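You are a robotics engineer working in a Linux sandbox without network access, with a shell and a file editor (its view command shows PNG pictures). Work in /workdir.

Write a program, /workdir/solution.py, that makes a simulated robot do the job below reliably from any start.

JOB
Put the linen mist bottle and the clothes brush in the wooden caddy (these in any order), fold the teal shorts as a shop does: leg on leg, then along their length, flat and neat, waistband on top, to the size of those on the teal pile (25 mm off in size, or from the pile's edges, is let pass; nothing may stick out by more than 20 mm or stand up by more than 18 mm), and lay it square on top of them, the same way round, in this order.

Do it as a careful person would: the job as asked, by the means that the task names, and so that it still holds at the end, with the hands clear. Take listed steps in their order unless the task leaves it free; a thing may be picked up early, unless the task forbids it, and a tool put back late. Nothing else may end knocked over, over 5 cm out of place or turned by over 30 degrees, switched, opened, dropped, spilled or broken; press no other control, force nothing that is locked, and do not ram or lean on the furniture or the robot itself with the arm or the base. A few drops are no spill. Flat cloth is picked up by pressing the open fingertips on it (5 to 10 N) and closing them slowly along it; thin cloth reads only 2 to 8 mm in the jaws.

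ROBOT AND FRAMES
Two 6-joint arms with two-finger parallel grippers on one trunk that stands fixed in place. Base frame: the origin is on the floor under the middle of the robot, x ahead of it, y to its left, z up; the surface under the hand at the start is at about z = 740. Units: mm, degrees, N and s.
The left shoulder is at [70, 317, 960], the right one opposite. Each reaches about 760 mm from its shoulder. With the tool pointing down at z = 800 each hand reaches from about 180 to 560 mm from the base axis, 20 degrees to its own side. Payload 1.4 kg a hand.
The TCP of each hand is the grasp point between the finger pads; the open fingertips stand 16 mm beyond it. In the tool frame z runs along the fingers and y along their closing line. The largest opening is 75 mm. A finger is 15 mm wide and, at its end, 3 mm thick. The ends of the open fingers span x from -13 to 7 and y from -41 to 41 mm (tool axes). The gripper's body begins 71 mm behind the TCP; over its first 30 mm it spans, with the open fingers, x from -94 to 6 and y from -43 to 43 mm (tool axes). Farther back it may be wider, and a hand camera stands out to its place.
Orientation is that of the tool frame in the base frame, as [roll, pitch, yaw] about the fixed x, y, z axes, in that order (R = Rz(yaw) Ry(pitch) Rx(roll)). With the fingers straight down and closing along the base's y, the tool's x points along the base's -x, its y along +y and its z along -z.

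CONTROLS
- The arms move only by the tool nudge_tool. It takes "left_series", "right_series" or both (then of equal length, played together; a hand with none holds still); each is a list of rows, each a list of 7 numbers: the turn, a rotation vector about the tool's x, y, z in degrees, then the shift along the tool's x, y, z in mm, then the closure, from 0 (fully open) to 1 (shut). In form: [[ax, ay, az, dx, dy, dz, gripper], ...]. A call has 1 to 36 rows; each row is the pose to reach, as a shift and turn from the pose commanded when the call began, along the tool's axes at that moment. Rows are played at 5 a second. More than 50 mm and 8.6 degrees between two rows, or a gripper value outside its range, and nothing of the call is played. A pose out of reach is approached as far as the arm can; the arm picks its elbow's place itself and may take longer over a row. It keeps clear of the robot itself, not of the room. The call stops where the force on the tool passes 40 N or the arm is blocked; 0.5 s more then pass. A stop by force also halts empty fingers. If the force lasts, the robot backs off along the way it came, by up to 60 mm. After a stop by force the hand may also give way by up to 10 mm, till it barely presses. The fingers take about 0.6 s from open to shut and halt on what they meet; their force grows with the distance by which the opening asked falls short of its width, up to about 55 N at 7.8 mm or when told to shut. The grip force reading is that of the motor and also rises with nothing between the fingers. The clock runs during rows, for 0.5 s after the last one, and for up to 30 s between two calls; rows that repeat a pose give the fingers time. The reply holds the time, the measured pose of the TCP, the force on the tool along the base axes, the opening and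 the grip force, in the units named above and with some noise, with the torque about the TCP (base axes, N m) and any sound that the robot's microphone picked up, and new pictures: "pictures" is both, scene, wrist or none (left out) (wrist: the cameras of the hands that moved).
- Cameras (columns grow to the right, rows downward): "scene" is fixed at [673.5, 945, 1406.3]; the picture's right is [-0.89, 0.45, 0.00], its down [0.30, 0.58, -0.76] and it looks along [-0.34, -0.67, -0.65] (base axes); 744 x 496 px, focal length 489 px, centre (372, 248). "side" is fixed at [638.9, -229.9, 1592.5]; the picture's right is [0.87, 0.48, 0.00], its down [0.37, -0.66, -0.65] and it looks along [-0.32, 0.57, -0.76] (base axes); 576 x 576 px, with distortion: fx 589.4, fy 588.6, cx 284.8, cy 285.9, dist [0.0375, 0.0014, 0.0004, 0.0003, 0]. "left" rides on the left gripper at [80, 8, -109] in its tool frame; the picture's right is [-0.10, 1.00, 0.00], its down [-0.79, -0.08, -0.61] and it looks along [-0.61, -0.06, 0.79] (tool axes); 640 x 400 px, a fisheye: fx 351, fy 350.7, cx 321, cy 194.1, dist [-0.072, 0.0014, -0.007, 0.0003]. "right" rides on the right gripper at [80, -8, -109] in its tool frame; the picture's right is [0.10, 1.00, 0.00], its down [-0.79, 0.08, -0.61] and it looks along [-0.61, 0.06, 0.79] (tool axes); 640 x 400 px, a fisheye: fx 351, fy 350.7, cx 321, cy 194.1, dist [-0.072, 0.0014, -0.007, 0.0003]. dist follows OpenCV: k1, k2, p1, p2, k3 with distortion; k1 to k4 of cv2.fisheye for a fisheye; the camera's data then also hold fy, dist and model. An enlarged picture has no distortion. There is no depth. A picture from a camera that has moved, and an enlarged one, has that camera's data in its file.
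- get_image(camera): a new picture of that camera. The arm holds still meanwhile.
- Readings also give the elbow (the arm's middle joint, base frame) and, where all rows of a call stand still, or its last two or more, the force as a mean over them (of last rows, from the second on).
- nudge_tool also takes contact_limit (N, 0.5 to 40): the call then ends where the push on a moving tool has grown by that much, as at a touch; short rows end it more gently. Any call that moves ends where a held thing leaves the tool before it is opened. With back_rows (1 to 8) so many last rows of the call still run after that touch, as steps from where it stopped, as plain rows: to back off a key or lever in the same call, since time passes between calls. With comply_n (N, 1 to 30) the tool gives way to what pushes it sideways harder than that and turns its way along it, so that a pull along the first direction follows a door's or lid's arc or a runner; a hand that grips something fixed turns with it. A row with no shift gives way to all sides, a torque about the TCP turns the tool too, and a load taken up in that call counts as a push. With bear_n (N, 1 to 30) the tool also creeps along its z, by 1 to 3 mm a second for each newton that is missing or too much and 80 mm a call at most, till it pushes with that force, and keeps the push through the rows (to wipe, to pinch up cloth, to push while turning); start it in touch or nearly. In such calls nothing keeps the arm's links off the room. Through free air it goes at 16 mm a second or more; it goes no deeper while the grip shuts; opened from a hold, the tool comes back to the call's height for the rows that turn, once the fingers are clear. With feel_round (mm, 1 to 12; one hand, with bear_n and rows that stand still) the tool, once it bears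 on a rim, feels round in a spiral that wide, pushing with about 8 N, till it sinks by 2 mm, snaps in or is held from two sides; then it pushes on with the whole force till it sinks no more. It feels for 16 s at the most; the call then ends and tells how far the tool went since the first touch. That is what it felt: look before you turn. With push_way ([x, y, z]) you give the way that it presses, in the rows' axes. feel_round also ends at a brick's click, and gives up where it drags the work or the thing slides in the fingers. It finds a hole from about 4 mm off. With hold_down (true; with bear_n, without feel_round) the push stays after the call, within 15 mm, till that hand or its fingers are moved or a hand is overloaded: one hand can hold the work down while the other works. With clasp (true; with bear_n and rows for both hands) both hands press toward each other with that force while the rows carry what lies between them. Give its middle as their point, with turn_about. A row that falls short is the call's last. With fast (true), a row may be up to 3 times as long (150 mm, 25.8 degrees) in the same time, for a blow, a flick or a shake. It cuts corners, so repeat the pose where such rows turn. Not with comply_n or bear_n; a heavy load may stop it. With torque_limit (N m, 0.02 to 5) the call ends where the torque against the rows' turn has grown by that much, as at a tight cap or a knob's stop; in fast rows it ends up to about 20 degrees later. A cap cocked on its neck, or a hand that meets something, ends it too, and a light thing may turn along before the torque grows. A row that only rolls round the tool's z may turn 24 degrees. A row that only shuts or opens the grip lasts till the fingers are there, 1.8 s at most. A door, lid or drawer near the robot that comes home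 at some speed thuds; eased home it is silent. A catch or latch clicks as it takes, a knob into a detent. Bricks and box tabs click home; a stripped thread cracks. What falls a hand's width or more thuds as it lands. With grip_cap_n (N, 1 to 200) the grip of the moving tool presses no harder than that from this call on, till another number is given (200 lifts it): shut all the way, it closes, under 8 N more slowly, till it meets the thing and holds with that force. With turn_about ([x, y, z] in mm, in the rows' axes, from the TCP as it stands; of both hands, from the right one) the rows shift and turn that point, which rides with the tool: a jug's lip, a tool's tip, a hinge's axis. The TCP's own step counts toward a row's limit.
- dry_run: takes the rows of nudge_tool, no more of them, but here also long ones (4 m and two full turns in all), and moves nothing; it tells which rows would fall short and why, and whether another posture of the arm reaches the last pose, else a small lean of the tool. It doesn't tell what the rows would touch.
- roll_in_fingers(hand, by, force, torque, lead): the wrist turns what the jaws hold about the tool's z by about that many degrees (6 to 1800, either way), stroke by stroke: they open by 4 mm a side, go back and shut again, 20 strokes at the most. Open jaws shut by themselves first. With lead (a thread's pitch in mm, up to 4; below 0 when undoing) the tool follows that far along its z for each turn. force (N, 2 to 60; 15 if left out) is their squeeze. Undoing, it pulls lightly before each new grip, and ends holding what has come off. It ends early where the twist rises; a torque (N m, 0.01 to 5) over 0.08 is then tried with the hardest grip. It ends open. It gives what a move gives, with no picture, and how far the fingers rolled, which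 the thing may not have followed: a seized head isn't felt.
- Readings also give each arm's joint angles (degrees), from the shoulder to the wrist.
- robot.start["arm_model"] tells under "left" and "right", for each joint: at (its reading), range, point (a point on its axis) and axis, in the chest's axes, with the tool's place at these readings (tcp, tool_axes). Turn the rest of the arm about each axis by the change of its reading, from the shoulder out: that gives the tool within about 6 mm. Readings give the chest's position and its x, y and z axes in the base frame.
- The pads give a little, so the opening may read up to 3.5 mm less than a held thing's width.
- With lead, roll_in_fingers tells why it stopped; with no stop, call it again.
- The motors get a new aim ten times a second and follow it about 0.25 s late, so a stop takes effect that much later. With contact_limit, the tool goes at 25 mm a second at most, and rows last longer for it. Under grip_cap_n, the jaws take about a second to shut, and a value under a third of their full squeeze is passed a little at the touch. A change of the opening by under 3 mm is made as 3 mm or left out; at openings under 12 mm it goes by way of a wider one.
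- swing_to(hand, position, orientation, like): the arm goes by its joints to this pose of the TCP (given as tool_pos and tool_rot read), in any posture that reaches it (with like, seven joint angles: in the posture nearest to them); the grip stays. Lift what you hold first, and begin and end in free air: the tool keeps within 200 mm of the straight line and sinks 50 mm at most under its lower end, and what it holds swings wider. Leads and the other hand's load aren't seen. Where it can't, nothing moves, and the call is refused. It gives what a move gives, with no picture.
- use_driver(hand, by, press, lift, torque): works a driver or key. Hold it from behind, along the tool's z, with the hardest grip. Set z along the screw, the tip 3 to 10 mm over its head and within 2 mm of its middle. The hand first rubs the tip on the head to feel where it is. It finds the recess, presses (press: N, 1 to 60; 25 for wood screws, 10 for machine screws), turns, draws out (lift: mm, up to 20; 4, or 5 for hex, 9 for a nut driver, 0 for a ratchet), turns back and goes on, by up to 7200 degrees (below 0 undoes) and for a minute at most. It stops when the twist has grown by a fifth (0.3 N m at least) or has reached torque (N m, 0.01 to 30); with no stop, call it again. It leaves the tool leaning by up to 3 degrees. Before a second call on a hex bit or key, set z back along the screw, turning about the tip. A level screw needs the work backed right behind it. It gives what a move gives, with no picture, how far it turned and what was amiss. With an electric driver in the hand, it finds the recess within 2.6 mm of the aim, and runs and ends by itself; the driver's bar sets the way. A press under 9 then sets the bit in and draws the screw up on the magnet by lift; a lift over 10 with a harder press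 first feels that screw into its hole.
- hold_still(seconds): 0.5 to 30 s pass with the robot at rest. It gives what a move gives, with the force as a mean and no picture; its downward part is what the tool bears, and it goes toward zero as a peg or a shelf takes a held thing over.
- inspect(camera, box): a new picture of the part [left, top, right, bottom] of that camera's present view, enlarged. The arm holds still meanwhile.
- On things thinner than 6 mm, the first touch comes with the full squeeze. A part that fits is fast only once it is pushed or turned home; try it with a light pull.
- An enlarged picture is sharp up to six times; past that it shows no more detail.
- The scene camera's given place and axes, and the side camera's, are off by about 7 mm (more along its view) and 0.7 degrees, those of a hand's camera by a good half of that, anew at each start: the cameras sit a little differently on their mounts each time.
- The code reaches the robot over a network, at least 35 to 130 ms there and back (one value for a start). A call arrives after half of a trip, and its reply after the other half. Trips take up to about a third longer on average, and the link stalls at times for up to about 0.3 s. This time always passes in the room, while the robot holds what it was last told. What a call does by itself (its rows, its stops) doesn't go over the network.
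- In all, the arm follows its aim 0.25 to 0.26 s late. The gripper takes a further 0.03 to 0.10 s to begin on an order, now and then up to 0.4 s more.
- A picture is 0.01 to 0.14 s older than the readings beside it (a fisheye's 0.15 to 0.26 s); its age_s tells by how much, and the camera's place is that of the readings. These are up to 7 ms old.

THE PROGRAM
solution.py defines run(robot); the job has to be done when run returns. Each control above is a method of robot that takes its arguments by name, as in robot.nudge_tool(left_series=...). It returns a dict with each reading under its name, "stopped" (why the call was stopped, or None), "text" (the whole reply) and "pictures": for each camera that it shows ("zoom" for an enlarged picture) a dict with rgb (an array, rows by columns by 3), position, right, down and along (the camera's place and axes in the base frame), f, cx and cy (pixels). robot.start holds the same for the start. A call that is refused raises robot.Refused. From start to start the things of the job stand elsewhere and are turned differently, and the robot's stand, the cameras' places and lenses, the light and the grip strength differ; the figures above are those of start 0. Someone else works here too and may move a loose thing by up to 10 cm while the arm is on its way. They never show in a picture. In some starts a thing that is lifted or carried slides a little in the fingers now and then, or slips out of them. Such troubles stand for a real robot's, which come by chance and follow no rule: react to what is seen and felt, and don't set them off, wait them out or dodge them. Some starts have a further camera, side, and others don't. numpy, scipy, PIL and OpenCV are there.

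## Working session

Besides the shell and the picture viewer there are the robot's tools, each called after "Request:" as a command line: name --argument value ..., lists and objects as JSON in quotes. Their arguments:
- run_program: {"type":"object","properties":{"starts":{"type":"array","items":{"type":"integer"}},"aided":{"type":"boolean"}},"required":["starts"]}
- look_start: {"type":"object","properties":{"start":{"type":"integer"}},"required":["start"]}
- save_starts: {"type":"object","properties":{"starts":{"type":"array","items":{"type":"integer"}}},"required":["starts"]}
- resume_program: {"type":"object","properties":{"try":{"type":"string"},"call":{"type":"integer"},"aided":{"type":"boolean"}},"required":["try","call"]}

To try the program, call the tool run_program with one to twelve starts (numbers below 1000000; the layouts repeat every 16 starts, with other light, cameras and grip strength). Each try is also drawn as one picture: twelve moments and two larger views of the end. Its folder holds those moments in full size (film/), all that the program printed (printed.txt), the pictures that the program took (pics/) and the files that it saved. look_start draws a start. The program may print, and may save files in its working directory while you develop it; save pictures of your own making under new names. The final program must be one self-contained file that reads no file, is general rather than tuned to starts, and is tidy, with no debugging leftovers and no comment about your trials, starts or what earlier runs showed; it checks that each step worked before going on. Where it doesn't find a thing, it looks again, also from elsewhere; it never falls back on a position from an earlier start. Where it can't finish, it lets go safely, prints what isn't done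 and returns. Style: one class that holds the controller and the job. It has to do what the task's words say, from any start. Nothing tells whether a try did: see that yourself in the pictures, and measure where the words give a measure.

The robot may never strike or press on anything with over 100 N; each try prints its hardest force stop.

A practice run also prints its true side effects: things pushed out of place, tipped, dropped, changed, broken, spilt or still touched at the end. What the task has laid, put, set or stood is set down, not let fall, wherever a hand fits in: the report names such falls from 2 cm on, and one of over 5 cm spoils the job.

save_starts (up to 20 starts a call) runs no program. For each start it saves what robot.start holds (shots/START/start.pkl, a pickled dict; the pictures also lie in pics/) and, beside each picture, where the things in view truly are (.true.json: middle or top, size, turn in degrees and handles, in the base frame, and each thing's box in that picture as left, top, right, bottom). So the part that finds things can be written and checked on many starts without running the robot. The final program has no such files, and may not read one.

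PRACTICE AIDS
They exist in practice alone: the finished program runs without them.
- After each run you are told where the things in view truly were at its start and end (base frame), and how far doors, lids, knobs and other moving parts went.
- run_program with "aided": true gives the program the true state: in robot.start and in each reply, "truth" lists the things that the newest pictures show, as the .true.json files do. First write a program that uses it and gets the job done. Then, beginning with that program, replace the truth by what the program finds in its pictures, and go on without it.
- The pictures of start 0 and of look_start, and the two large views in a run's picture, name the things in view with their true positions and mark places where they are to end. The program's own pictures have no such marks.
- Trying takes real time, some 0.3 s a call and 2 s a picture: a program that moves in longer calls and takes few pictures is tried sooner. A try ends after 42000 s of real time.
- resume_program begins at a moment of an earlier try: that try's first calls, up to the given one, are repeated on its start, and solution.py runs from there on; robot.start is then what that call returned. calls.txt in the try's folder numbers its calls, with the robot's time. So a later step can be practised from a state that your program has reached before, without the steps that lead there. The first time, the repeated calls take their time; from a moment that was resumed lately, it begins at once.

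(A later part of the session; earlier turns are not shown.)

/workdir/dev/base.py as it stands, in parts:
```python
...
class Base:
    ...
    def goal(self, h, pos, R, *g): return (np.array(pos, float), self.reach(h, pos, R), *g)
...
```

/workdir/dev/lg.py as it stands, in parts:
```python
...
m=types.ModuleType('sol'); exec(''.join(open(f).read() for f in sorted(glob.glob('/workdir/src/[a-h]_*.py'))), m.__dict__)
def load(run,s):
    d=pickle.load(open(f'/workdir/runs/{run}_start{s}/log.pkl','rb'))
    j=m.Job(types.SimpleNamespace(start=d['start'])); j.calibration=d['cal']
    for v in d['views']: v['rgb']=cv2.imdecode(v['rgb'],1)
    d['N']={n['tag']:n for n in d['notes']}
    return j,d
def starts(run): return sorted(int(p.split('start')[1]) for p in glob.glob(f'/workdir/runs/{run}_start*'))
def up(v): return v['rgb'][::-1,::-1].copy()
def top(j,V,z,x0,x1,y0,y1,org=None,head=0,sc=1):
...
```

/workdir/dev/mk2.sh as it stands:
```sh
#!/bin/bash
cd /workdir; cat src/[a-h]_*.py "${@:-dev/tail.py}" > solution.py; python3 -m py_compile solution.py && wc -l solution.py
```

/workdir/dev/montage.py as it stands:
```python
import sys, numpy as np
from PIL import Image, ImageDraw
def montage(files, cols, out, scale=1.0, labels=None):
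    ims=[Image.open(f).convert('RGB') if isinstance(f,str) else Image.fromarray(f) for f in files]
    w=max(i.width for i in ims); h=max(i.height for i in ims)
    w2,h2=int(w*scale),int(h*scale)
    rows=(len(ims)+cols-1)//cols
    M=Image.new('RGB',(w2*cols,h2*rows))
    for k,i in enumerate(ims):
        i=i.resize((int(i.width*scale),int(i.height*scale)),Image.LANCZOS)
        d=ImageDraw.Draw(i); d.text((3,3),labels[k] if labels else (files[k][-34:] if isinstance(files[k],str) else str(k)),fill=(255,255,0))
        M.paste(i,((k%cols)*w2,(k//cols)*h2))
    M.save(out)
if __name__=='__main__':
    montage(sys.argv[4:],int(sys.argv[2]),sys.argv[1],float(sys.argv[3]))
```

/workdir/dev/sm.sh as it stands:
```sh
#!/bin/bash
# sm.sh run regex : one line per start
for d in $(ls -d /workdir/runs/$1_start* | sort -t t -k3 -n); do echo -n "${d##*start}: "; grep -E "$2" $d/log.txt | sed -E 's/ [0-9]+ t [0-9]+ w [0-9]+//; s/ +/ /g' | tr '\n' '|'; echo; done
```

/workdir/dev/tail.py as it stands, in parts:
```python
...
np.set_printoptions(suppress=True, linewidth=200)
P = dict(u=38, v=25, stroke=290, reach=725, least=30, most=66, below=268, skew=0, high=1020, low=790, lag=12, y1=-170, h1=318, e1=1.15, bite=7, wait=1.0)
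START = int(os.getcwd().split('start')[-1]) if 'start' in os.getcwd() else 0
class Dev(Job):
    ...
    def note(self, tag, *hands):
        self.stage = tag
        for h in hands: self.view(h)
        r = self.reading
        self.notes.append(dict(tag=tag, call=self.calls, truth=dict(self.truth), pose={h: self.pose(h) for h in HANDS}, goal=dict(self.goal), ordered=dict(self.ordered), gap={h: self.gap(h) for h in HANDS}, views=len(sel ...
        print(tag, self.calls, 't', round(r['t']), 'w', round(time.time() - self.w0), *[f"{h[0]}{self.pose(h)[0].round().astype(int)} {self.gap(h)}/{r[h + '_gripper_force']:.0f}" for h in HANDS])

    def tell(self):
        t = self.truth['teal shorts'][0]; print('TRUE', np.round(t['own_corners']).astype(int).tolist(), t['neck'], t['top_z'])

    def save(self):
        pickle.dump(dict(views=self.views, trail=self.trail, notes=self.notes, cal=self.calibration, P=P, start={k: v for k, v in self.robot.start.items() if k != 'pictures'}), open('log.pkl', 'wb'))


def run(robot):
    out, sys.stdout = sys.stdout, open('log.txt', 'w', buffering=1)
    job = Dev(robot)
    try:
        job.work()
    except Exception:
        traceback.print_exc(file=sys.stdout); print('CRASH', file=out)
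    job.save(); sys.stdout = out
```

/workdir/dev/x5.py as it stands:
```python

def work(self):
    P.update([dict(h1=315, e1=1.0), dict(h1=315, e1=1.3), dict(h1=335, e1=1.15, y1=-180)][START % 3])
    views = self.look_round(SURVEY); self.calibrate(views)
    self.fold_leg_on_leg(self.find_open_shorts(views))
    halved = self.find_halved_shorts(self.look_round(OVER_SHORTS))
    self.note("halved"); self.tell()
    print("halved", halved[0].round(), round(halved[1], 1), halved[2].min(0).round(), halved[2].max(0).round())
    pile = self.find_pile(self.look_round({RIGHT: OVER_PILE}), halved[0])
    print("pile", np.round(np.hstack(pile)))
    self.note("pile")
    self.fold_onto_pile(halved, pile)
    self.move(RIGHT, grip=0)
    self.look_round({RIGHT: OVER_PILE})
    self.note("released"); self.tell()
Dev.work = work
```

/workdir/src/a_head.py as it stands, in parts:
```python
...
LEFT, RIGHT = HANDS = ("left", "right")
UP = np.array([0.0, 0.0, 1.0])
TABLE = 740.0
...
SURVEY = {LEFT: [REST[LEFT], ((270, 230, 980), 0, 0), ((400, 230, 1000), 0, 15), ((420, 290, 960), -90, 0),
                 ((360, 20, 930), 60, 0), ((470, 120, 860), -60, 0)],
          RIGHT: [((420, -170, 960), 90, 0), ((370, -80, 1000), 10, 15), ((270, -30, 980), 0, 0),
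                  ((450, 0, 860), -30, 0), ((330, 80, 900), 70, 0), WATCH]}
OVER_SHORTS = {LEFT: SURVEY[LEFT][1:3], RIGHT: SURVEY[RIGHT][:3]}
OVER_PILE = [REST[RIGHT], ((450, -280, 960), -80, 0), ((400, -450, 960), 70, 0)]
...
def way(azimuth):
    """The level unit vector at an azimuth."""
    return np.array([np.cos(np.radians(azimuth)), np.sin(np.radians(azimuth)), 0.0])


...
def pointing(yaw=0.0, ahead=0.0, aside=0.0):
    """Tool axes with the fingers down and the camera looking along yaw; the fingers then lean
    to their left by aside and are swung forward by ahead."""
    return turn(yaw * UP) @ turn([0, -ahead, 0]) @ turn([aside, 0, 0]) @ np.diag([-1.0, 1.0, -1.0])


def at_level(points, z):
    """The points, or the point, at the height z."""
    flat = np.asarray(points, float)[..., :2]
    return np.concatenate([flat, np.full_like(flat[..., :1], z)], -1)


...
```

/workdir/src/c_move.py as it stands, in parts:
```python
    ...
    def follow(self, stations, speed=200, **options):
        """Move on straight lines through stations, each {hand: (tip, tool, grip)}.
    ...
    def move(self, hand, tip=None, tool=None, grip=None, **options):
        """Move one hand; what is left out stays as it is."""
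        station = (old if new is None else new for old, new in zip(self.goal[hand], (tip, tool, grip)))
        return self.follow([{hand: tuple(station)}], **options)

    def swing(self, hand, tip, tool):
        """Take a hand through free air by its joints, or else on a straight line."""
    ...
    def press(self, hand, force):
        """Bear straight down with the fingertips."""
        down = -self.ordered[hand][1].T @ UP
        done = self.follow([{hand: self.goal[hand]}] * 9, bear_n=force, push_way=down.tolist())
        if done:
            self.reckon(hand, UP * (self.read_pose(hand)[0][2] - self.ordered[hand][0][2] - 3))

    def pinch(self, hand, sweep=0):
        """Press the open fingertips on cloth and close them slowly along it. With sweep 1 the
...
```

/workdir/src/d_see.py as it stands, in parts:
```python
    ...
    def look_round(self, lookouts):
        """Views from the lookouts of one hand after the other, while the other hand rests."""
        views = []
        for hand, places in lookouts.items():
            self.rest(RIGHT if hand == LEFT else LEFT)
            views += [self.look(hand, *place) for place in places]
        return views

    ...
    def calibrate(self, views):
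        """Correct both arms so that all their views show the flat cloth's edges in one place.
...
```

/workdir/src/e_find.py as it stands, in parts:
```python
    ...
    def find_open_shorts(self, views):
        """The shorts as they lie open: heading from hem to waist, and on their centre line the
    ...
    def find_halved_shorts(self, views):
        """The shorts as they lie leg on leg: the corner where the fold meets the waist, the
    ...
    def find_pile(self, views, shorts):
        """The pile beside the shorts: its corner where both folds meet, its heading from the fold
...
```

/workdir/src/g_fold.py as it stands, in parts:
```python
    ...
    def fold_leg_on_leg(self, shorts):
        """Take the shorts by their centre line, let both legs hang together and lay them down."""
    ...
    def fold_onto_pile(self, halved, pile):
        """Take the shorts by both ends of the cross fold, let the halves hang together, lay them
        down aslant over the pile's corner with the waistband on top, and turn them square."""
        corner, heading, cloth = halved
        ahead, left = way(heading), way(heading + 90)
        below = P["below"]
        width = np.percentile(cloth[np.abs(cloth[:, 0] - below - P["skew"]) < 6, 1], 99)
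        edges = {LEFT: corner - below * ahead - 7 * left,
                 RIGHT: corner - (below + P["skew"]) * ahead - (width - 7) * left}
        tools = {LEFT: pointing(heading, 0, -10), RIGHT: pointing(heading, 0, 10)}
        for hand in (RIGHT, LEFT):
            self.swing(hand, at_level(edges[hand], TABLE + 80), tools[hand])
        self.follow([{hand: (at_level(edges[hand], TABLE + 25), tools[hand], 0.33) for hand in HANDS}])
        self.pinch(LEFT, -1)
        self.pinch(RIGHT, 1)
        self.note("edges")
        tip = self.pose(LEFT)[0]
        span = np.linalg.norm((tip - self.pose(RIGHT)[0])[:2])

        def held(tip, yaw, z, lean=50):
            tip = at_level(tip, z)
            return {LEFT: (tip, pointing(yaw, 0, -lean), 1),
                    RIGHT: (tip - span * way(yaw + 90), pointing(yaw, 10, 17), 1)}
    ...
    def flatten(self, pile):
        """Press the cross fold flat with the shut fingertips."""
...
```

View /workdir/dev/m2.png

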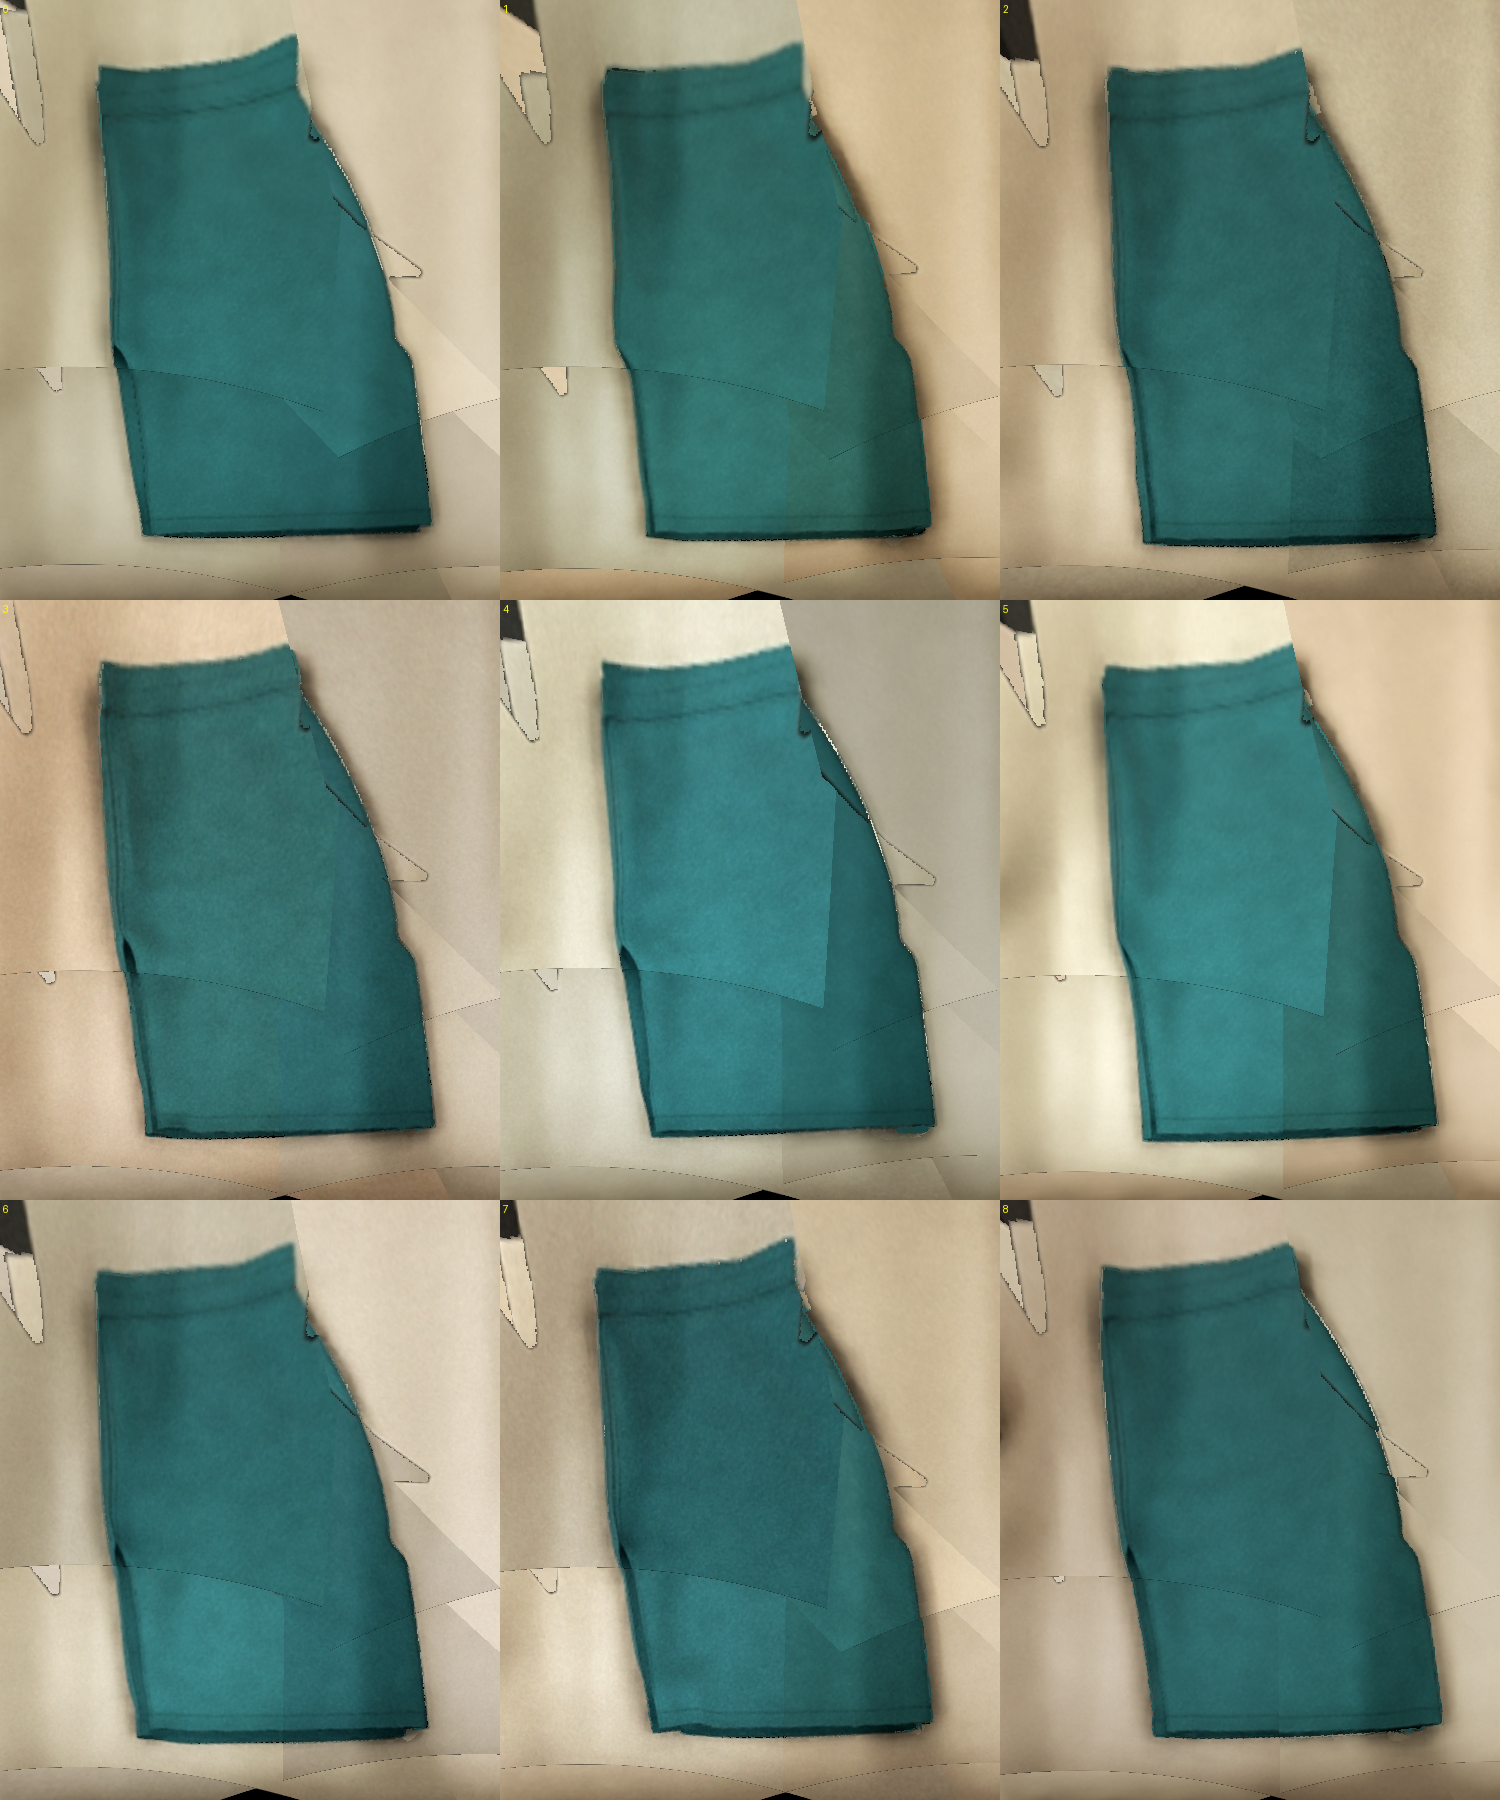

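```bash
cd /workdir && python3 - <<'E'
s=open('src/g_fold.py').read()
old=s[s.index("        edges = {LEFT: corner - below"):s.index("        self.pinch(LEFT, -1)")]
new='''        edges = {LEFT: corner - below * ahead - 7 * left,
                 RIGHT: corner - (below + P["skew"]) * ahead - (width - P["inset"] + 35) * left}
        tools = {LEFT: pointing(heading, 0, -10), RIGHT: pointing(heading, 0, P["rlean"])}
        for hand in (RIGHT, LEFT):
            self.swing(hand, at_level(edges[hand], TABLE + 80), tools[hand])
        self.follow([{hand: (at_level(edges[hand], TABLE + 25), tools[hand], grip)
                      for hand, grip in ((LEFT, 0.33), (RIGHT, 0.07))}])
'''
s=s.replace(old,new)
open('src/g_fold.py','w').write(s)
s=open('dev/tail.py').read()
s=s.replace("bite=7, wait=1.0)","bite=2, wait=1.0, inset=55, rlean=6)")
s=s.replace('''    def save(self):''','''    def tellp(self, tag=''):
        t = self.truth['teal shorts'][0]; ps = self.truth['folded teal shorts']; p = max(ps, key=lambda p: p.get('centre', p.get('top'))[2])
        h = (p['yaw'] + 90 + 90) % 180 - 90; c = at_level(p.get('centre', p.get('top')), 0) - 139 * way(h) + 158.5 * way(h + 90)
        f = lambda q: [round((q - c) @ way(h)), round((q - c) @ way(h + 90)), round(q[2])]
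        print('UV', tag, 'hem', *[f(np.array(q)) for q in t['own_corners'][:2]], 'waist', *[f(np.array(q)) for q in t['own_corners'][2:]], 'neck', f(np.array(t['neck'])), 'top', t['top_z'], 'pile', c[:2].round(), round(h, 1))

    def save(self):''')
open('dev/tail.py','w').write(s)
open('dev/x5.py','w').write('''
def work(self):
    views = self.look_round(SURVEY); self.calibrate(views)
    self.fold_leg_on_leg(self.find_open_shorts(views))
    halved = self.find_halved_shorts(self.look_round(OVER_SHORTS))
    self.note("halved"); self.tell()
    print("halved", halved[0].round(), round(halved[1], 1), halved[2].min(0).round(), halved[2].max(0).round())
    pile = self.find_pile(self.look_round({RIGHT: OVER_PILE}), halved[0])
    print("pile", np.round(np.hstack(pile)))
    self.note("pile"); self.tellp('before')
    self.fold_onto_pile(halved, pile)
    self.move(RIGHT, grip=0)
    self.look_round({RIGHT: OVER_PILE})
    self.note("released"); self.tellp('released')
    self.swing(RIGHT, at_level(pile[0] - 250 * way(pile[1] + 90), TABLE + 130), pointing(pile[1]))
    self.flatten(pile)
    self.look_round({RIGHT: OVER_PILE})
    self.note("end"); self.tellp('end')
Dev.work = work
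''')
E
python3 - <<'E'
import pickle
d=pickle.load(open('/workdir/runs/043_start4/log.pkl','rb'))
print(d['notes'][-1]['truth']['folded teal shorts'])
E
dev/mk2.sh dev/tail.py dev/x5.py
```

```text
[{'name': 'folded teal shorts', 'centre': [560.0, -383.0, 764.0], 'size': [317.0, 278.0, 16.0], 'yaw': -75.0, 'tilt': 0, 'foot_top_z': [756.0, 772.0]}, {'name': 'folded teal shorts', 'centre': [556.0, -387.0, 748.0], 'size': [317.0, 278.0, 16.0], 'yaw': -78.0, 'tilt': 0, 'foot_top_z': [737.0, 758.0]}]
992 solution.py
```

Request:
run_program --starts '[1,2,4,5,9,12]' --aided true

```text
start 1: the program ran to its end; ended at 205 s after 153 calls; force stops 0; side effects: none; picture: runs/045_start1/film.png
truly, at the start (base frame, mm): linen mist bottle middle [310.0, 467.0, 799.0], turned -114.0 degrees; wooden caddy top [531.0, 526.0, 746.0], turned -54.0 degrees; clothes brush middle [329.0, 539.0, 754.0], turned -16.0 degrees; teal shorts middle [458.0, 100.0, 743.0], its own corners (two of the hem, then the upper outer ends) [[220.0, 417.0, 746.0], [220.0, -217.0, 746.0], [700.0, -98.0, 747.0], [699.0, 295.0, 751.0]], the middle of its top edge [700.0, 100.0, 742.0], 100% lying open; wooden caddy middle [531.0, 526.0, 757.0], turned -54.0 degrees
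truly, at the end (base frame, mm): linen mist bottle middle [310.0, 467.0, 799.0], turned -114.0 degrees; wooden caddy top [531.0, 526.0, 746.0], turned -54.0 degrees; clothes brush middle [329.0, 539.0, 754.0], turned -16.0 degrees; teal shorts middle [447.0, -392.0, 783.0], its own corners (two of the hem, then the upper outer ends) [[524.0, -539.0, 784.0], [483.0, -552.0, 773.0], [617.0, -438.0, 788.0], [604.0, -419.0, 772.0]], the middle of its top edge [592.0, -245.0, 784.0], 31% lying open; folded teal shorts middle [463.0, -418.0, 764.0], turned -80.0 degrees; folded teal shorts middle [460.0, -425.0, 748.0], turned -83.0 degrees; wooden caddy middle [531.0, 526.0, 757.0], turned -54.0 degrees

start 2: the program ran to its end; ended at 200 s after 153 calls; force stops 0; side effects: none; picture: runs/045_start2/film.png
truly, at the start (base frame, mm): linen mist bottle middle [288.0, 453.0, 799.0], turned -79.0 degrees; wooden caddy top [581.0, 505.0, 746.0], turned -92.0 degrees; clothes brush middle [392.0, 534.0, 754.0], turned 22.0 degrees; teal shorts middle [458.0, 100.0, 743.0], its own corners (two of the hem, then the upper outer ends) [[220.0, 417.0, 746.0], [220.0, -217.0, 746.0], [700.0, -98.0, 747.0], [699.0, 295.0, 751.0]], the middle of its top edge [700.0, 100.0, 742.0], 100% lying open; wooden caddy middle [581.0, 505.0, 757.0], turned -92.0 degrees
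truly, at the end (base frame, mm): linen mist bottle middle [288.0, 453.0, 799.0], turned -79.0 degrees; wooden caddy top [581.0, 505.0, 746.0], turned -92.0 degrees; clothes brush middle [392.0, 534.0, 754.0], turned 22.0 degrees; teal shorts middle [396.0, -295.0, 772.0], its own corners (two of the hem, then the upper outer ends) [[370.0, -186.0, 741.0], [414.0, -533.0, 774.0], [540.0, -424.0, 782.0], [557.0, -154.0, 744.0]], the middle of its top edge [523.0, -230.0, 779.0], 41% lying open; folded teal shorts middle [404.0, -412.0, 764.0], turned -84.0 degrees; folded teal shorts middle [399.0, -423.0, 748.0], turned -87.0 degrees; wooden caddy middle [581.0, 505.0, 757.0], turned -92.0 degrees

start 4: the program ran to its end; ended at 208 s after 153 calls; force stops 0; side effects: none; picture: runs/045_start4/film.png
truly, at the start (base frame, mm): linen mist bottle middle [400.0, 465.0, 799.0], turned -82.0 degrees; wooden caddy top [556.0, 512.0, 746.0], turned -114.0 degrees; clothes brush middle [377.0, 578.0, 754.0], turned 20.0 degrees; teal shorts middle [458.0, 100.0, 743.0], its own corners (two of the hem, then the upper outer ends) [[220.0, 417.0, 746.0], [220.0, -217.0, 746.0], [700.0, -98.0, 747.0], [699.0, 295.0, 751.0]], the middle of its top edge [700.0, 100.0, 742.0], 100% lying open; wooden caddy middle [556.0, 512.0, 757.0], turned -114.0 degrees
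truly, at the end (base frame, mm): linen mist bottle middle [400.0, 465.0, 799.0], turned -82.0 degrees; wooden caddy top [556.0, 512.0, 746.0], turned -114.0 degrees; clothes brush middle [377.0, 578.0, 754.0], turned 20.0 degrees; teal shorts middle [520.0, -257.0, 768.0], its own corners (two of the hem, then the upper outer ends) [[514.0, -145.0, 741.0], [588.0, -508.0, 774.0], [700.0, -371.0, 777.0], [553.0, -10.0, 748.0]], the middle of its top edge [642.0, -181.0, 770.0], 42% lying open; folded teal shorts middle [560.0, -382.0, 764.0], turned -76.0 degrees; folded teal shorts middle [556.0, -387.0, 748.0], turned -78.0 degrees; wooden caddy middle [556.0, 512.0, 757.0], turned -114.0 degrees

start 5: the program ran to its end; ended at 197 s after 153 calls; force stops 0; side effects: none; picture: runs/045_start5/film.png
truly, at the start (base frame, mm): linen mist bottle middle [456.0, 432.0, 799.0], turned -91.0 degrees; wooden caddy top [592.0, 512.0, 746.0], turned -68.0 degrees; clothes brush middle [263.0, 469.0, 754.0], turned -16.0 degrees; teal shorts middle [458.0, 100.0, 743.0], its own corners (two of the hem, then the upper outer ends) [[220.0, 417.0, 746.0], [220.0, -217.0, 746.0], [700.0, -98.0, 747.0], [699.0, 295.0, 751.0]], the middle of its top edge [700.0, 100.0, 742.0], 100% lying open; wooden caddy middle [592.0, 512.0, 757.0], turned -68.0 degrees
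truly, at the end (base frame, mm): linen mist bottle middle [456.0, 432.0, 799.0], turned -91.0 degrees; wooden caddy top [592.0, 512.0, 746.0], turned -68.0 degrees; clothes brush middle [263.0, 469.0, 754.0], turned -16.0 degrees; teal shorts middle [512.0, -285.0, 770.0], its own corners (two of the hem, then the upper outer ends) [[485.0, -103.0, 741.0], [488.0, -523.0, 774.0], [635.0, -455.0, 776.0], [610.0, -89.0, 763.0]], the middle of its top edge [658.0, -257.0, 772.0], 42% lying open; folded teal shorts middle [497.0, -414.0, 764.0], turned -99.0 degrees; folded teal shorts middle [491.0, -417.0, 748.0], turned -102.0 degrees; wooden caddy middle [592.0, 512.0, 757.0], turned -68.0 degrees

start 9: the program ran to its end; ended at 206 s after 153 calls; force stops 0; side effects: none; picture: runs/045_start9/film.png
truly, at the start (base frame, mm): linen mist bottle middle [380.0, 464.0, 799.0], turned -88.0 degrees; wooden caddy top [541.0, 495.0, 746.0], turned -97.0 degrees; clothes brush middle [281.0, 529.0, 754.0], turned -15.0 degrees; teal shorts middle [458.0, 100.0, 743.0], its own corners (two of the hem, then the upper outer ends) [[220.0, 417.0, 746.0], [220.0, -217.0, 746.0], [700.0, -98.0, 747.0], [699.0, 295.0, 751.0]], the middle of its top edge [700.0, 100.0, 742.0], 100% lying open; wooden caddy middle [541.0, 495.0, 757.0], turned -97.0 degrees
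truly, at the end (base frame, mm): linen mist bottle middle [380.0, 464.0, 799.0], turned -88.0 degrees; wooden caddy top [541.0, 495.0, 746.0], turned -97.0 degrees; clothes brush middle [281.0, 529.0, 754.0], turned -15.0 degrees; teal shorts middle [439.0, -398.0, 782.0], its own corners (two of the hem, then the upper outer ends) [[526.0, -537.0, 784.0], [496.0, -563.0, 771.0], [595.0, -461.0, 774.0], [599.0, -425.0, 774.0]], the middle of its top edge [585.0, -277.0, 802.0], 32% lying open; folded teal shorts middle [457.0, -409.0, 764.0], turned -78.0 degrees; folded teal shorts middle [455.0, -415.0, 748.0], turned -81.0 degrees; wooden caddy middle [541.0, 495.0, 757.0], turned -97.0 degrees

start 12: the program ran to its end; ended at 201 s after 153 calls; force stops 0; side effects: none; picture: runs/045_start12/film.png
truly, at the start (base frame, mm): linen mist bottle middle [367.0, 458.0, 799.0], turned -115.0 degrees; wooden caddy top [535.0, 533.0, 746.0], turned -56.0 degrees; clothes brush middle [363.0, 571.0, 754.0], turned -24.0 degrees; teal shorts middle [458.0, 100.0, 743.0], its own corners (two of the hem, then the upper outer ends) [[220.0, 417.0, 746.0], [220.0, -217.0, 746.0], [700.0, -98.0, 747.0], [699.0, 295.0, 751.0]], the middle of its top edge [700.0, 100.0, 742.0], 100% lying open; wooden caddy middle [535.0, 533.0, 757.0], turned -56.0 degrees
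truly, at the end (base frame, mm): linen mist bottle middle [367.0, 458.0, 799.0], turned -115.0 degrees; wooden caddy top [535.0, 533.0, 746.0], turned -56.0 degrees; clothes brush middle [363.0, 571.0, 754.0], turned -24.0 degrees; teal shorts middle [504.0, -367.0, 783.0], its own corners (two of the hem, then the upper outer ends) [[569.0, -515.0, 785.0], [525.0, -536.0, 773.0], [662.0, -443.0, 789.0], [642.0, -425.0, 773.0]], the middle of its top edge [668.0, -256.0, 790.0], 30% lying open; folded teal shorts middle [528.0, -382.0, 764.0], turned -83.0 degrees; folded teal shorts middle [523.0, -391.0, 748.0], turned -86.0 degrees; wooden caddy middle [535.0, 533.0, 757.0], turned -56.0 degrees
```

```bash
cd /workdir && dev/sm.sh 045 'edges|hang2|laid2|turned|plan|UV (rel|end)|SHORT|REFUSED' | tr '|' '\n'; cat > dev/t12.py <<'E'
from lg import *
run=sys.argv[1]; tag=sys.argv[2]; ims=[];lab=[]
for s in (starts(run) if len(sys.argv)<4 else map(int,sys.argv[3].split(','))):
    j,d=load(run,s); n=d['N'][tag]; V=d['views'][n['views']-3:n['views']]
    p=max(n['truth']['folded teal shorts'],key=lambda p:p['centre'][2]); h=(p['yaw']+180)%180-90; c=m.at_level(p['centre'],0)-139*m.way(h)+158.5*m.way(h+90)
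    im=top(j,V,782,-60,350,-380,110,c,h); im=np.clip(im*1.25,0,255).astype('u1'); cv2.rectangle(im,(110,72),(427,350),(255,0,0),1)
    ims.append(im); lab.append(str(s))
montage(ims,3,'m2.png',1,lab)
E
cd dev && python3 t12.py 045 end
```

```text
1: edges l[447 238 748] 4.2/58 r[459 36 745] 6.3/30
plan [ 344. -310. 0.] 11.0 41 [ 344. -310. 0.] span 203 width 276
hang2 l[ 561 -119 1020] 3.8/58 r[ 689 -272 1016] 3.8/58
laid2 l[ 347 -309 794] 3.8/58 r[ 478 -461 794] 3.8/58
turned l[ 343 -311 792] 3.8/58 r[ 375 -506 791] 3.8/58
UV released hem [177, -288, 784] [135, -294, 773] waist [287, -205, 788] [278, -184, 772] neck [297, -11, 783] top 813.0 pile [ 299. -286.] 10.0
UV end hem [178, -288, 784] [135, -294, 773] waist [287, -205, 788] [278, -184, 772] neck [296, -11, 784] top 809.0 pile [ 299. -286.] 10.0

2: edges l[452 239 748] 7.6/44 r[467 35 745] 4.2/53
plan [ 289. -294. 0.] 5.7 36 [ 289. -294. 0.] span 205 width 276
hang2 l[ 521 -120 1017] 3.8/53 r[ 640 -291 1021] 4.0/53
laid2 l[ 296 -292 795] 3.8/53 r[ 409 -457 791] 3.8/53
turned l[ 289 -294 794] 3.8/53 r[ 309 -495 791] 4.0/53
UV released hem [128, 70, 741] [135, -280, 774] waist [272, -185, 782] [317, 82, 744] neck [275, 10, 779] top 812.0 pile [ 250. -269.] 6.0
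UV end hem [129, 70, 741] [136, -280, 774] waist [273, -185, 782] [318, 82, 744] neck [276, 10, 779] top 811.0 pile [ 249. -269.] 6.0

4: edges l[451 242 742] 6.8/27 r[465 31 744] 4.2/58
plan [ 428. -281. 0.] 14.9 51 [ 428. -281. 0.] span 212 width 283
hang2 l[ 610 -54 1019] 4.2/58 r[ 773 -187 1020] 3.8/58
laid2 l[ 432 -279 794] 4.2/58 r[ 596 -413 796] 3.8/58
turned l[ 429 -285 794] 4.2/58 r[ 483 -483 792] 3.8/58
UV released hem [152, 83, 741] [136, -288, 774] waist [278, -182, 778] [222, 204, 748] neck [267, 17, 770] top 810.0 pile [ 387. -262.] 14.0
UV end hem [152, 83, 741] [136, -288, 774] waist [278, -182, 777] [222, 204, 748] neck [267, 17, 770] top 805.0 pile [ 387. -262.] 14.0

5: edges l[447 239 748] 4.8/53 r[456 33 744] 10.0/39
plan [ 417. -272. 0.] -8.1 36 [ 417. -272. 0.] span 206 width 276
hang2 l[ 652 -98 1019] 4.1/53 r[ 769 -268 1016] 7.5/26
laid2 l[ 422 -272 799] 4.1/54 r[ 540 -436 791] 7.5/26
turned l[ 418 -274 796] 3.9/53 r[ 387 -473 788] 7.7/27
UV released hem [78, 147, 741] [148, -267, 774] waist [282, -177, 776] [200, 180, 763] neck [273, 22, 772] top 815.0 pile [ 385. -236.] -9.0
UV end hem [78, 147, 741] [147, -268, 774] waist [282, -177, 776] [200, 180, 763] neck [273, 22, 772] top 806.0 pile [ 385. -236.] -9.0

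9: edges l[449 248 744] 3.5/52 r[455 34 742] 6.0/22
plan [ 334. -302. 0.] 12.5 43 [ 334. -302. 0.] span 214 width 286
hang2 l[ 545 -105 1021] 3.5/52 r[ 687 -261 1018] 4.3/53
laid2 l[ 336 -300 793] 3.5/53 r[ 481 -455 792] 4.3/53
turned l[ 332 -303 790] 3.5/53 r[ 379 -507 793] 4.2/52
UV released hem [180, -298, 784] [145, -317, 771] waist [263, -239, 774] [275, -204, 774] neck [292, -56, 802] top 821.0 pile [ 288. -283.] 12.0
UV end hem [180, -298, 784] [145, -317, 771] waist [263, -238, 774] [275, -204, 774] neck [292, -56, 802] top 804.0 pile [ 288. -283.] 12.0

12: edges l[446 244 743] 4.3/55 r[450 35 743] 4.6/55
plan [ 412. -265. 0.] 7.9 38 [ 412. -265. 0.] span 208 width 278
hang2 l[ 637 -85 1013] 4.0/55 r[ 763 -248 1014] 4.3/56
laid2 l[ 414 -264 789] 4.0/55 r[ 544 -424 798] 4.3/55
turned l[ 409 -265 788] 4.0/55 r[ 439 -467 794] 4.0/55
UV released hem [163, -296, 785] [117, -311, 773] waist [266, -235, 787] [247, -215, 773] neck [293, -51, 789] top 822.0 pile [ 371. -242.] 7.0
UV end hem [163, -296, 785] [117, -311, 773] waist [265, -235, 789] [247, -215, 773] neck [293, -51, 790] top 810.0 pile [ 371. -242.] 7.0
```

View /workdir/dev/m2.png

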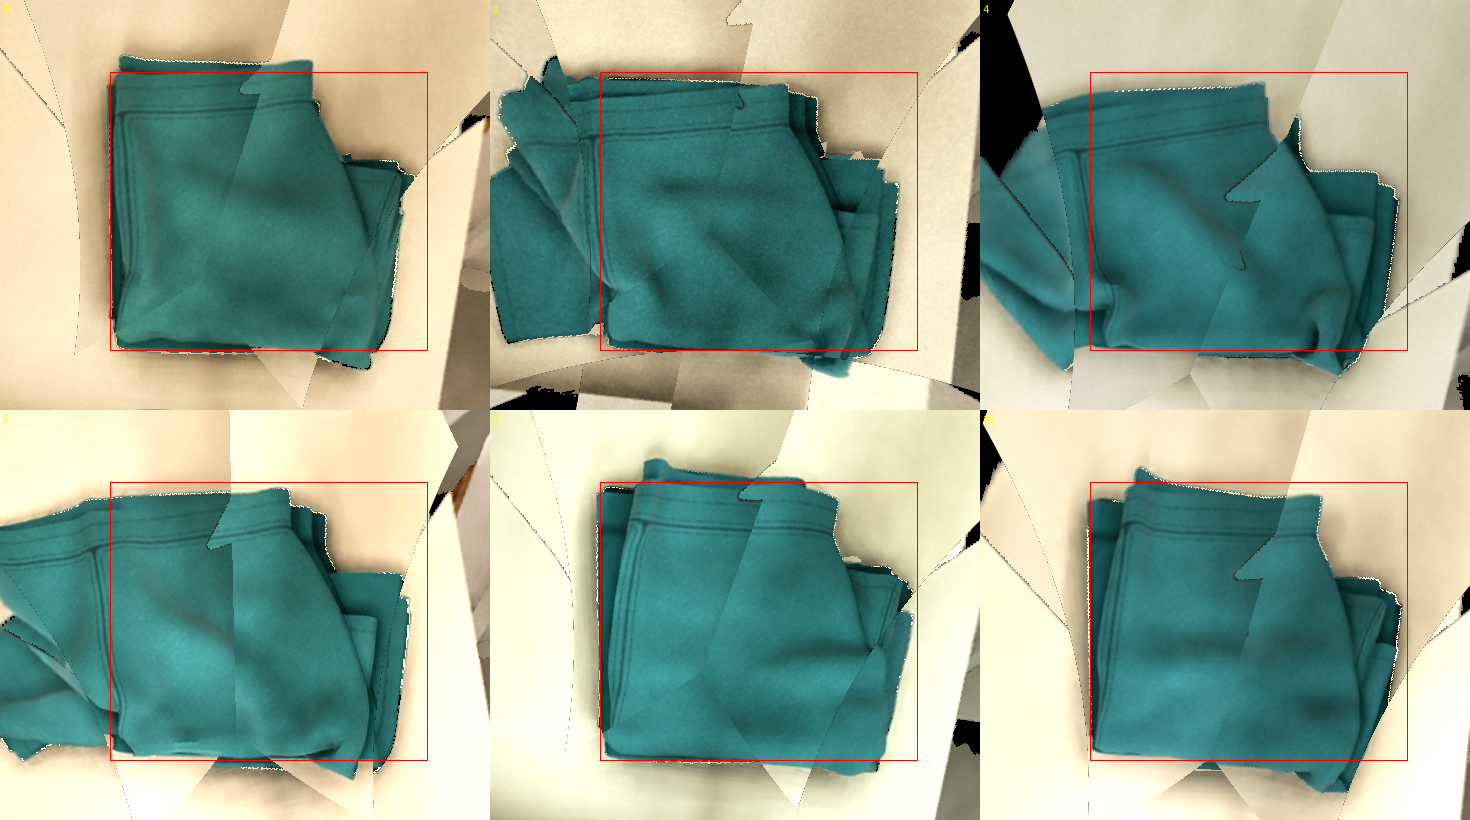

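```bash
cd /workdir; dev/sm.sh 045 TRUE; cd dev && python3 - <<'E'
from lg import *
ims=[];lab=[]
for s in (2,6,7):
    j,d=load('044',s)
    for tag in ('l268','l400'):
        n=d['N'][tag]; ims.append(np.clip(up(d['views'][n['views']-1])*1.3,0,255).astype('u1')[60:360,120:560]); lab.append(f'{s} {tag}')
montage(ims,3,'m2.png',1.1,lab)
E
```

```text
1: TRUE [[258, -24, 741], [265, -54, 746], [737, 87, 759], [728, 94, 742]] [727.0, 280.0, 747.0] 766.0|
2: TRUE [[257, -45, 742], [266, -54, 744], [736, 86, 767], [731, 90, 746]] [730.0, 276.0, 748.0] 767.0|
4: TRUE [[268, -45, 741], [264, -58, 745], [739, 81, 751], [736, 110, 747]] [723.0, 276.0, 759.0] 760.0|
5: TRUE [[259, -33, 741], [262, -53, 762], [733, 87, 742], [684, 160, 741]] [724.0, 280.0, 747.0] 763.0|
9: TRUE [[252, -22, 741], [253, -51, 748], [729, 80, 756], [721, 100, 742]] [716.0, 277.0, 752.0] 764.0|
12: TRUE [[250, -16, 741], [263, -51, 744], [735, 85, 759], [724, 89, 742]] [728.0, 276.0, 745.0] 762.0|
```

View /workdir/dev/m2.png

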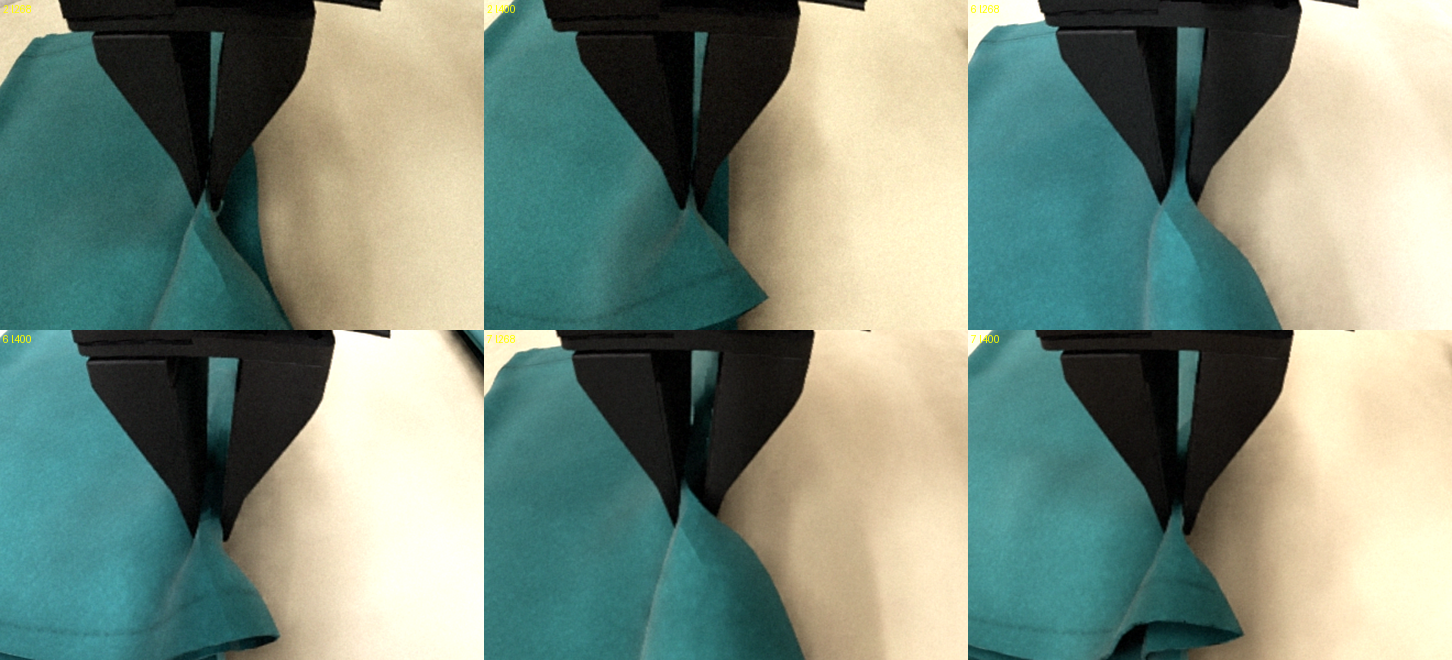

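```bash
cd /workdir && ls runs/045_start2/film; grep -E "^(edges|hang2|laid2|pile) " runs/045_start2/log.txt | cut -c1-40; cat dev/show.sh; cat dev/montage.py
```

```text
00_0s.png
01_17s.png
02_28s.png
03_52s.png
04_70s.png
05_82s.png
06_100s.png
07_112s.png
08_131s.png
09_159s.png
10_178s.png
11_200s.png
pile [ 249. -273.    0.    6.  278.  302
pile 90 t 108 w 1024 l[ 259  470 1002] 7
edges 99 t 126 w 1297 l[452 239 748] 7.6
hang2 101 t 131 w 1405 l[ 521 -120 1017]
laid2 106 t 137 w 1543 l[ 296 -292  795]
#!/bin/bash
# show.sh run cols scale pattern...
r=$1; c=$2; s=$3; shift 3; f=""
for p in "$@"; do f="$f $(ls /workdir/runs/$r*/pics/$p.png)"; done
python3 /workdir/dev/montage.py /workdir/dev/m2.png $c $s $f
import sys, numpy as np
from PIL import Image, ImageDraw
def montage(files, cols, out, scale=1.0, labels=None):
    ims=[Image.open(f).convert('RGB') if isinstance(f,str) else Image.fromarray(f) for f in files]
    w=max(i.width for i in ims); h=max(i.height for i in ims)
    w2,h2=int(w*scale),int(h*scale)
    rows=(len(ims)+cols-1)//cols
    M=Image.new('RGB',(w2*cols,h2*rows))
    for k,i in enumerate(ims):
        i=i.resize((int(i.width*scale),int(i.height*scale)),Image.LANCZOS)
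        d=ImageDraw.Draw(i); d.text((3,3),labels[k] if labels else (files[k][-34:] if isinstance(files[k],str) else str(k)),fill=(255,255,0))
        M.paste(i,((k%cols)*w2,(k//cols)*h2))
    M.save(out)
if __name__=='__main__':
    montage(sys.argv[4:],int(sys.argv[2]),sys.argv[1],float(sys.argv[3]))
```

```bash
cd /workdir && python3 dev/montage.py dev/m2.png 3 0.6 runs/045_start{2,4,5}/film/08*.png runs/045_start{1,9,12}/film/08*.png; python3 -c "
from PIL import Image; print(Image.open('/workdir/runs/045_start2/film/08_131s.png').size)"
```

```text
(640, 400)
```

View /workdir/dev/m2.png

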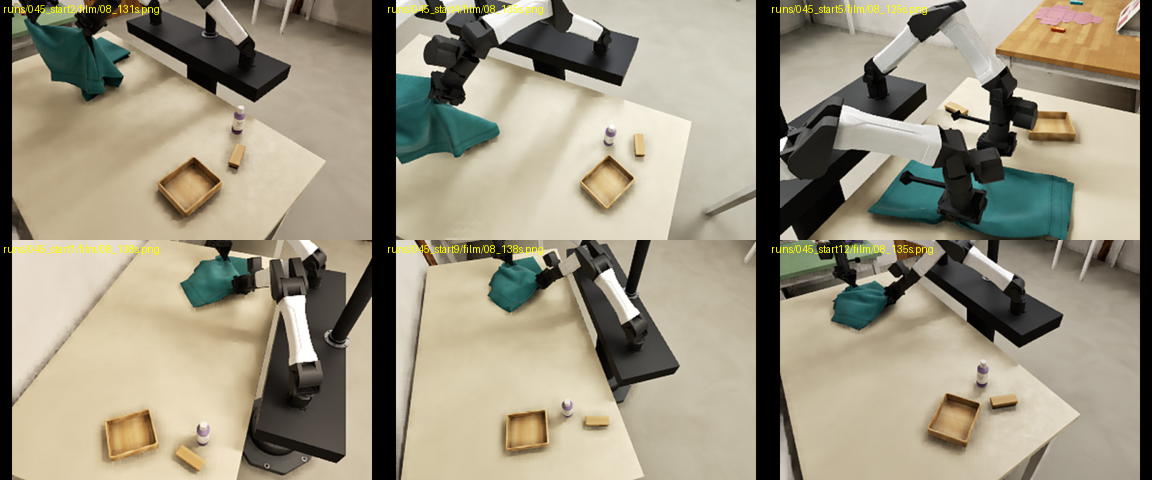

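```bash
cd /workdir && sed -n '86,102p' runs/045_start2/calls.txt | cut -c1-140; python3 - <<'E'
s=open('/workdir/dev/tail.py').read()
s=s.replace('''def run(robot):
    out, sys.stdout = sys.stdout, open('log.txt', 'w', buffering=1)
    job = Dev(robot)
''','''RESUME = {}


def run(robot):
    out, sys.stdout = sys.stdout, open('log.txt', 'w', buffering=1)
    if START in RESUME:
        d = pickle.load(open(f'/workdir/runs/{RESUME[START][0]}_start{START}/log.pkl', 'rb')); n = [n for n in d['notes'] if n['tag'] == RESUME[START][1]][-1]
        class Proxy:
            start = d['start']
            def __getattr__(s, k): return getattr(robot, k)
        job = Dev(Proxy()); job.calibration = d['cal']; job.goal = dict(n['goal']); job.ordered = dict(n['ordered']); job.truth = dict(n['truth'])
        job.old = [dict(v, rgb=cv2.imdecode(v['rgb'], 1)) for v in d['views'][:n['views']]]; job.N = {n['tag']: n for n in d['notes']}
        job.reading = job.robot.hold_still(seconds=0.5)
    else:
        job = Dev(robot)
''')
open('/workdir/dev/tail.py','w').write(s)
E
cat > dev/x7.py <<'E'

RESUME.update({2: ('045', 'pile'), 4: ('045', 'pile'), 1: ('045', 'pile')})
def work(self):
    n = self.N['halved']['views']
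    corner, heading, cloth = self.find_halved_shorts(self.old[n - 5:n])
    ahead, left = way(heading), way(heading + 90); below = 268
    width = np.percentile(cloth[np.abs(cloth[:, 0] - below) < 6, 1], 99)
    opening, inset, lean = 70, 55, 6
    tip = corner - below * ahead - (width - inset + opening / 2) * left; tool = pointing(heading, 0, lean)
    self.swing(RIGHT, at_level(tip, TABLE + 80), tool)
    self.move(RIGHT, at_level(tip, TABLE + 25), grip=1 - opening / 75)
    self.press(RIGHT, 8); tip, tool, first = self.goal[RIGHT]
    self.note('pressed', RIGHT)
    for w in (56, 44, 32, 22, 12):
        grip = 1 - w / 75
        self.follow([{RIGHT: (tip + left * 37.5 * (g - first), tool, g)} for g in (grip - .08, grip)])
        self.note(f'w{w}', RIGHT); print(self.reading['right_contact_force'])
    self.move(RIGHT, grip=1); self.note('shut', RIGHT)
    self.move(RIGHT, self.goal[RIGHT][0] + 60 * UP + 25 * left, speed=100); self.note('lift', RIGHT)
Dev.work = work
E
dev/mk2.sh dev/tail.py dev/x7.py
```

```text
86 105.5 s hold_still
87 105.5 s get_image
88 107.3 s swing_to
89 108.5 s hold_still
90 108.6 s get_image
91 110.4 s swing_to
92 111.6 s swing_to
93 113.1 s nudge_tool
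94 115.5 s nudge_tool
95 118.2 s nudge_tool
96 119.5 s nudge_tool
97 122.0 s nudge_tool
98 124.7 s nudge_tool
99 126.1 s nudge_tool
100 128.0 s nudge_tool
101 131.3 s nudge_tool
102 134.9 s nudge_tool
1005 solution.py
```

Request:
resume_program --try "045_start2" --call 90 --aided true

```text
start 2: the program ran to its end; ended at 133 s after 27 calls; force stops 0; side effects: shorts teal is still touched; picture: runs/046_start2/film.png
truly, at the start (base frame, mm): linen mist bottle middle [288.0, 453.0, 799.0], turned -79.0 degrees; wooden caddy top [581.0, 505.0, 746.0], turned -92.0 degrees; clothes brush middle [392.0, 534.0, 754.0], turned 22.0 degrees; teal shorts middle [458.0, 100.0, 743.0], its own corners (two of the hem, then the upper outer ends) [[220.0, 417.0, 746.0], [220.0, -217.0, 746.0], [700.0, -98.0, 747.0], [699.0, 295.0, 751.0]], the middle of its top edge [700.0, 100.0, 742.0], 100% lying open; wooden caddy middle [581.0, 505.0, 757.0], turned -92.0 degrees
truly, at the end (base frame, mm): linen mist bottle middle [288.0, 453.0, 799.0], turned -79.0 degrees; wooden caddy top [581.0, 505.0, 746.0], turned -92.0 degrees; clothes brush middle [392.0, 534.0, 754.0], turned 22.0 degrees; teal shorts middle [494.0, 138.0, 750.0], its own corners (two of the hem, then the upper outer ends) [[291.0, -43.0, 742.0], [305.0, -50.0, 742.0], [735.0, 86.0, 770.0], [729.0, 88.0, 746.0]], the middle of its top edge [729.0, 275.0, 748.0], 46% lying open; wooden caddy middle [581.0, 505.0, 757.0], turned -92.0 degrees
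```

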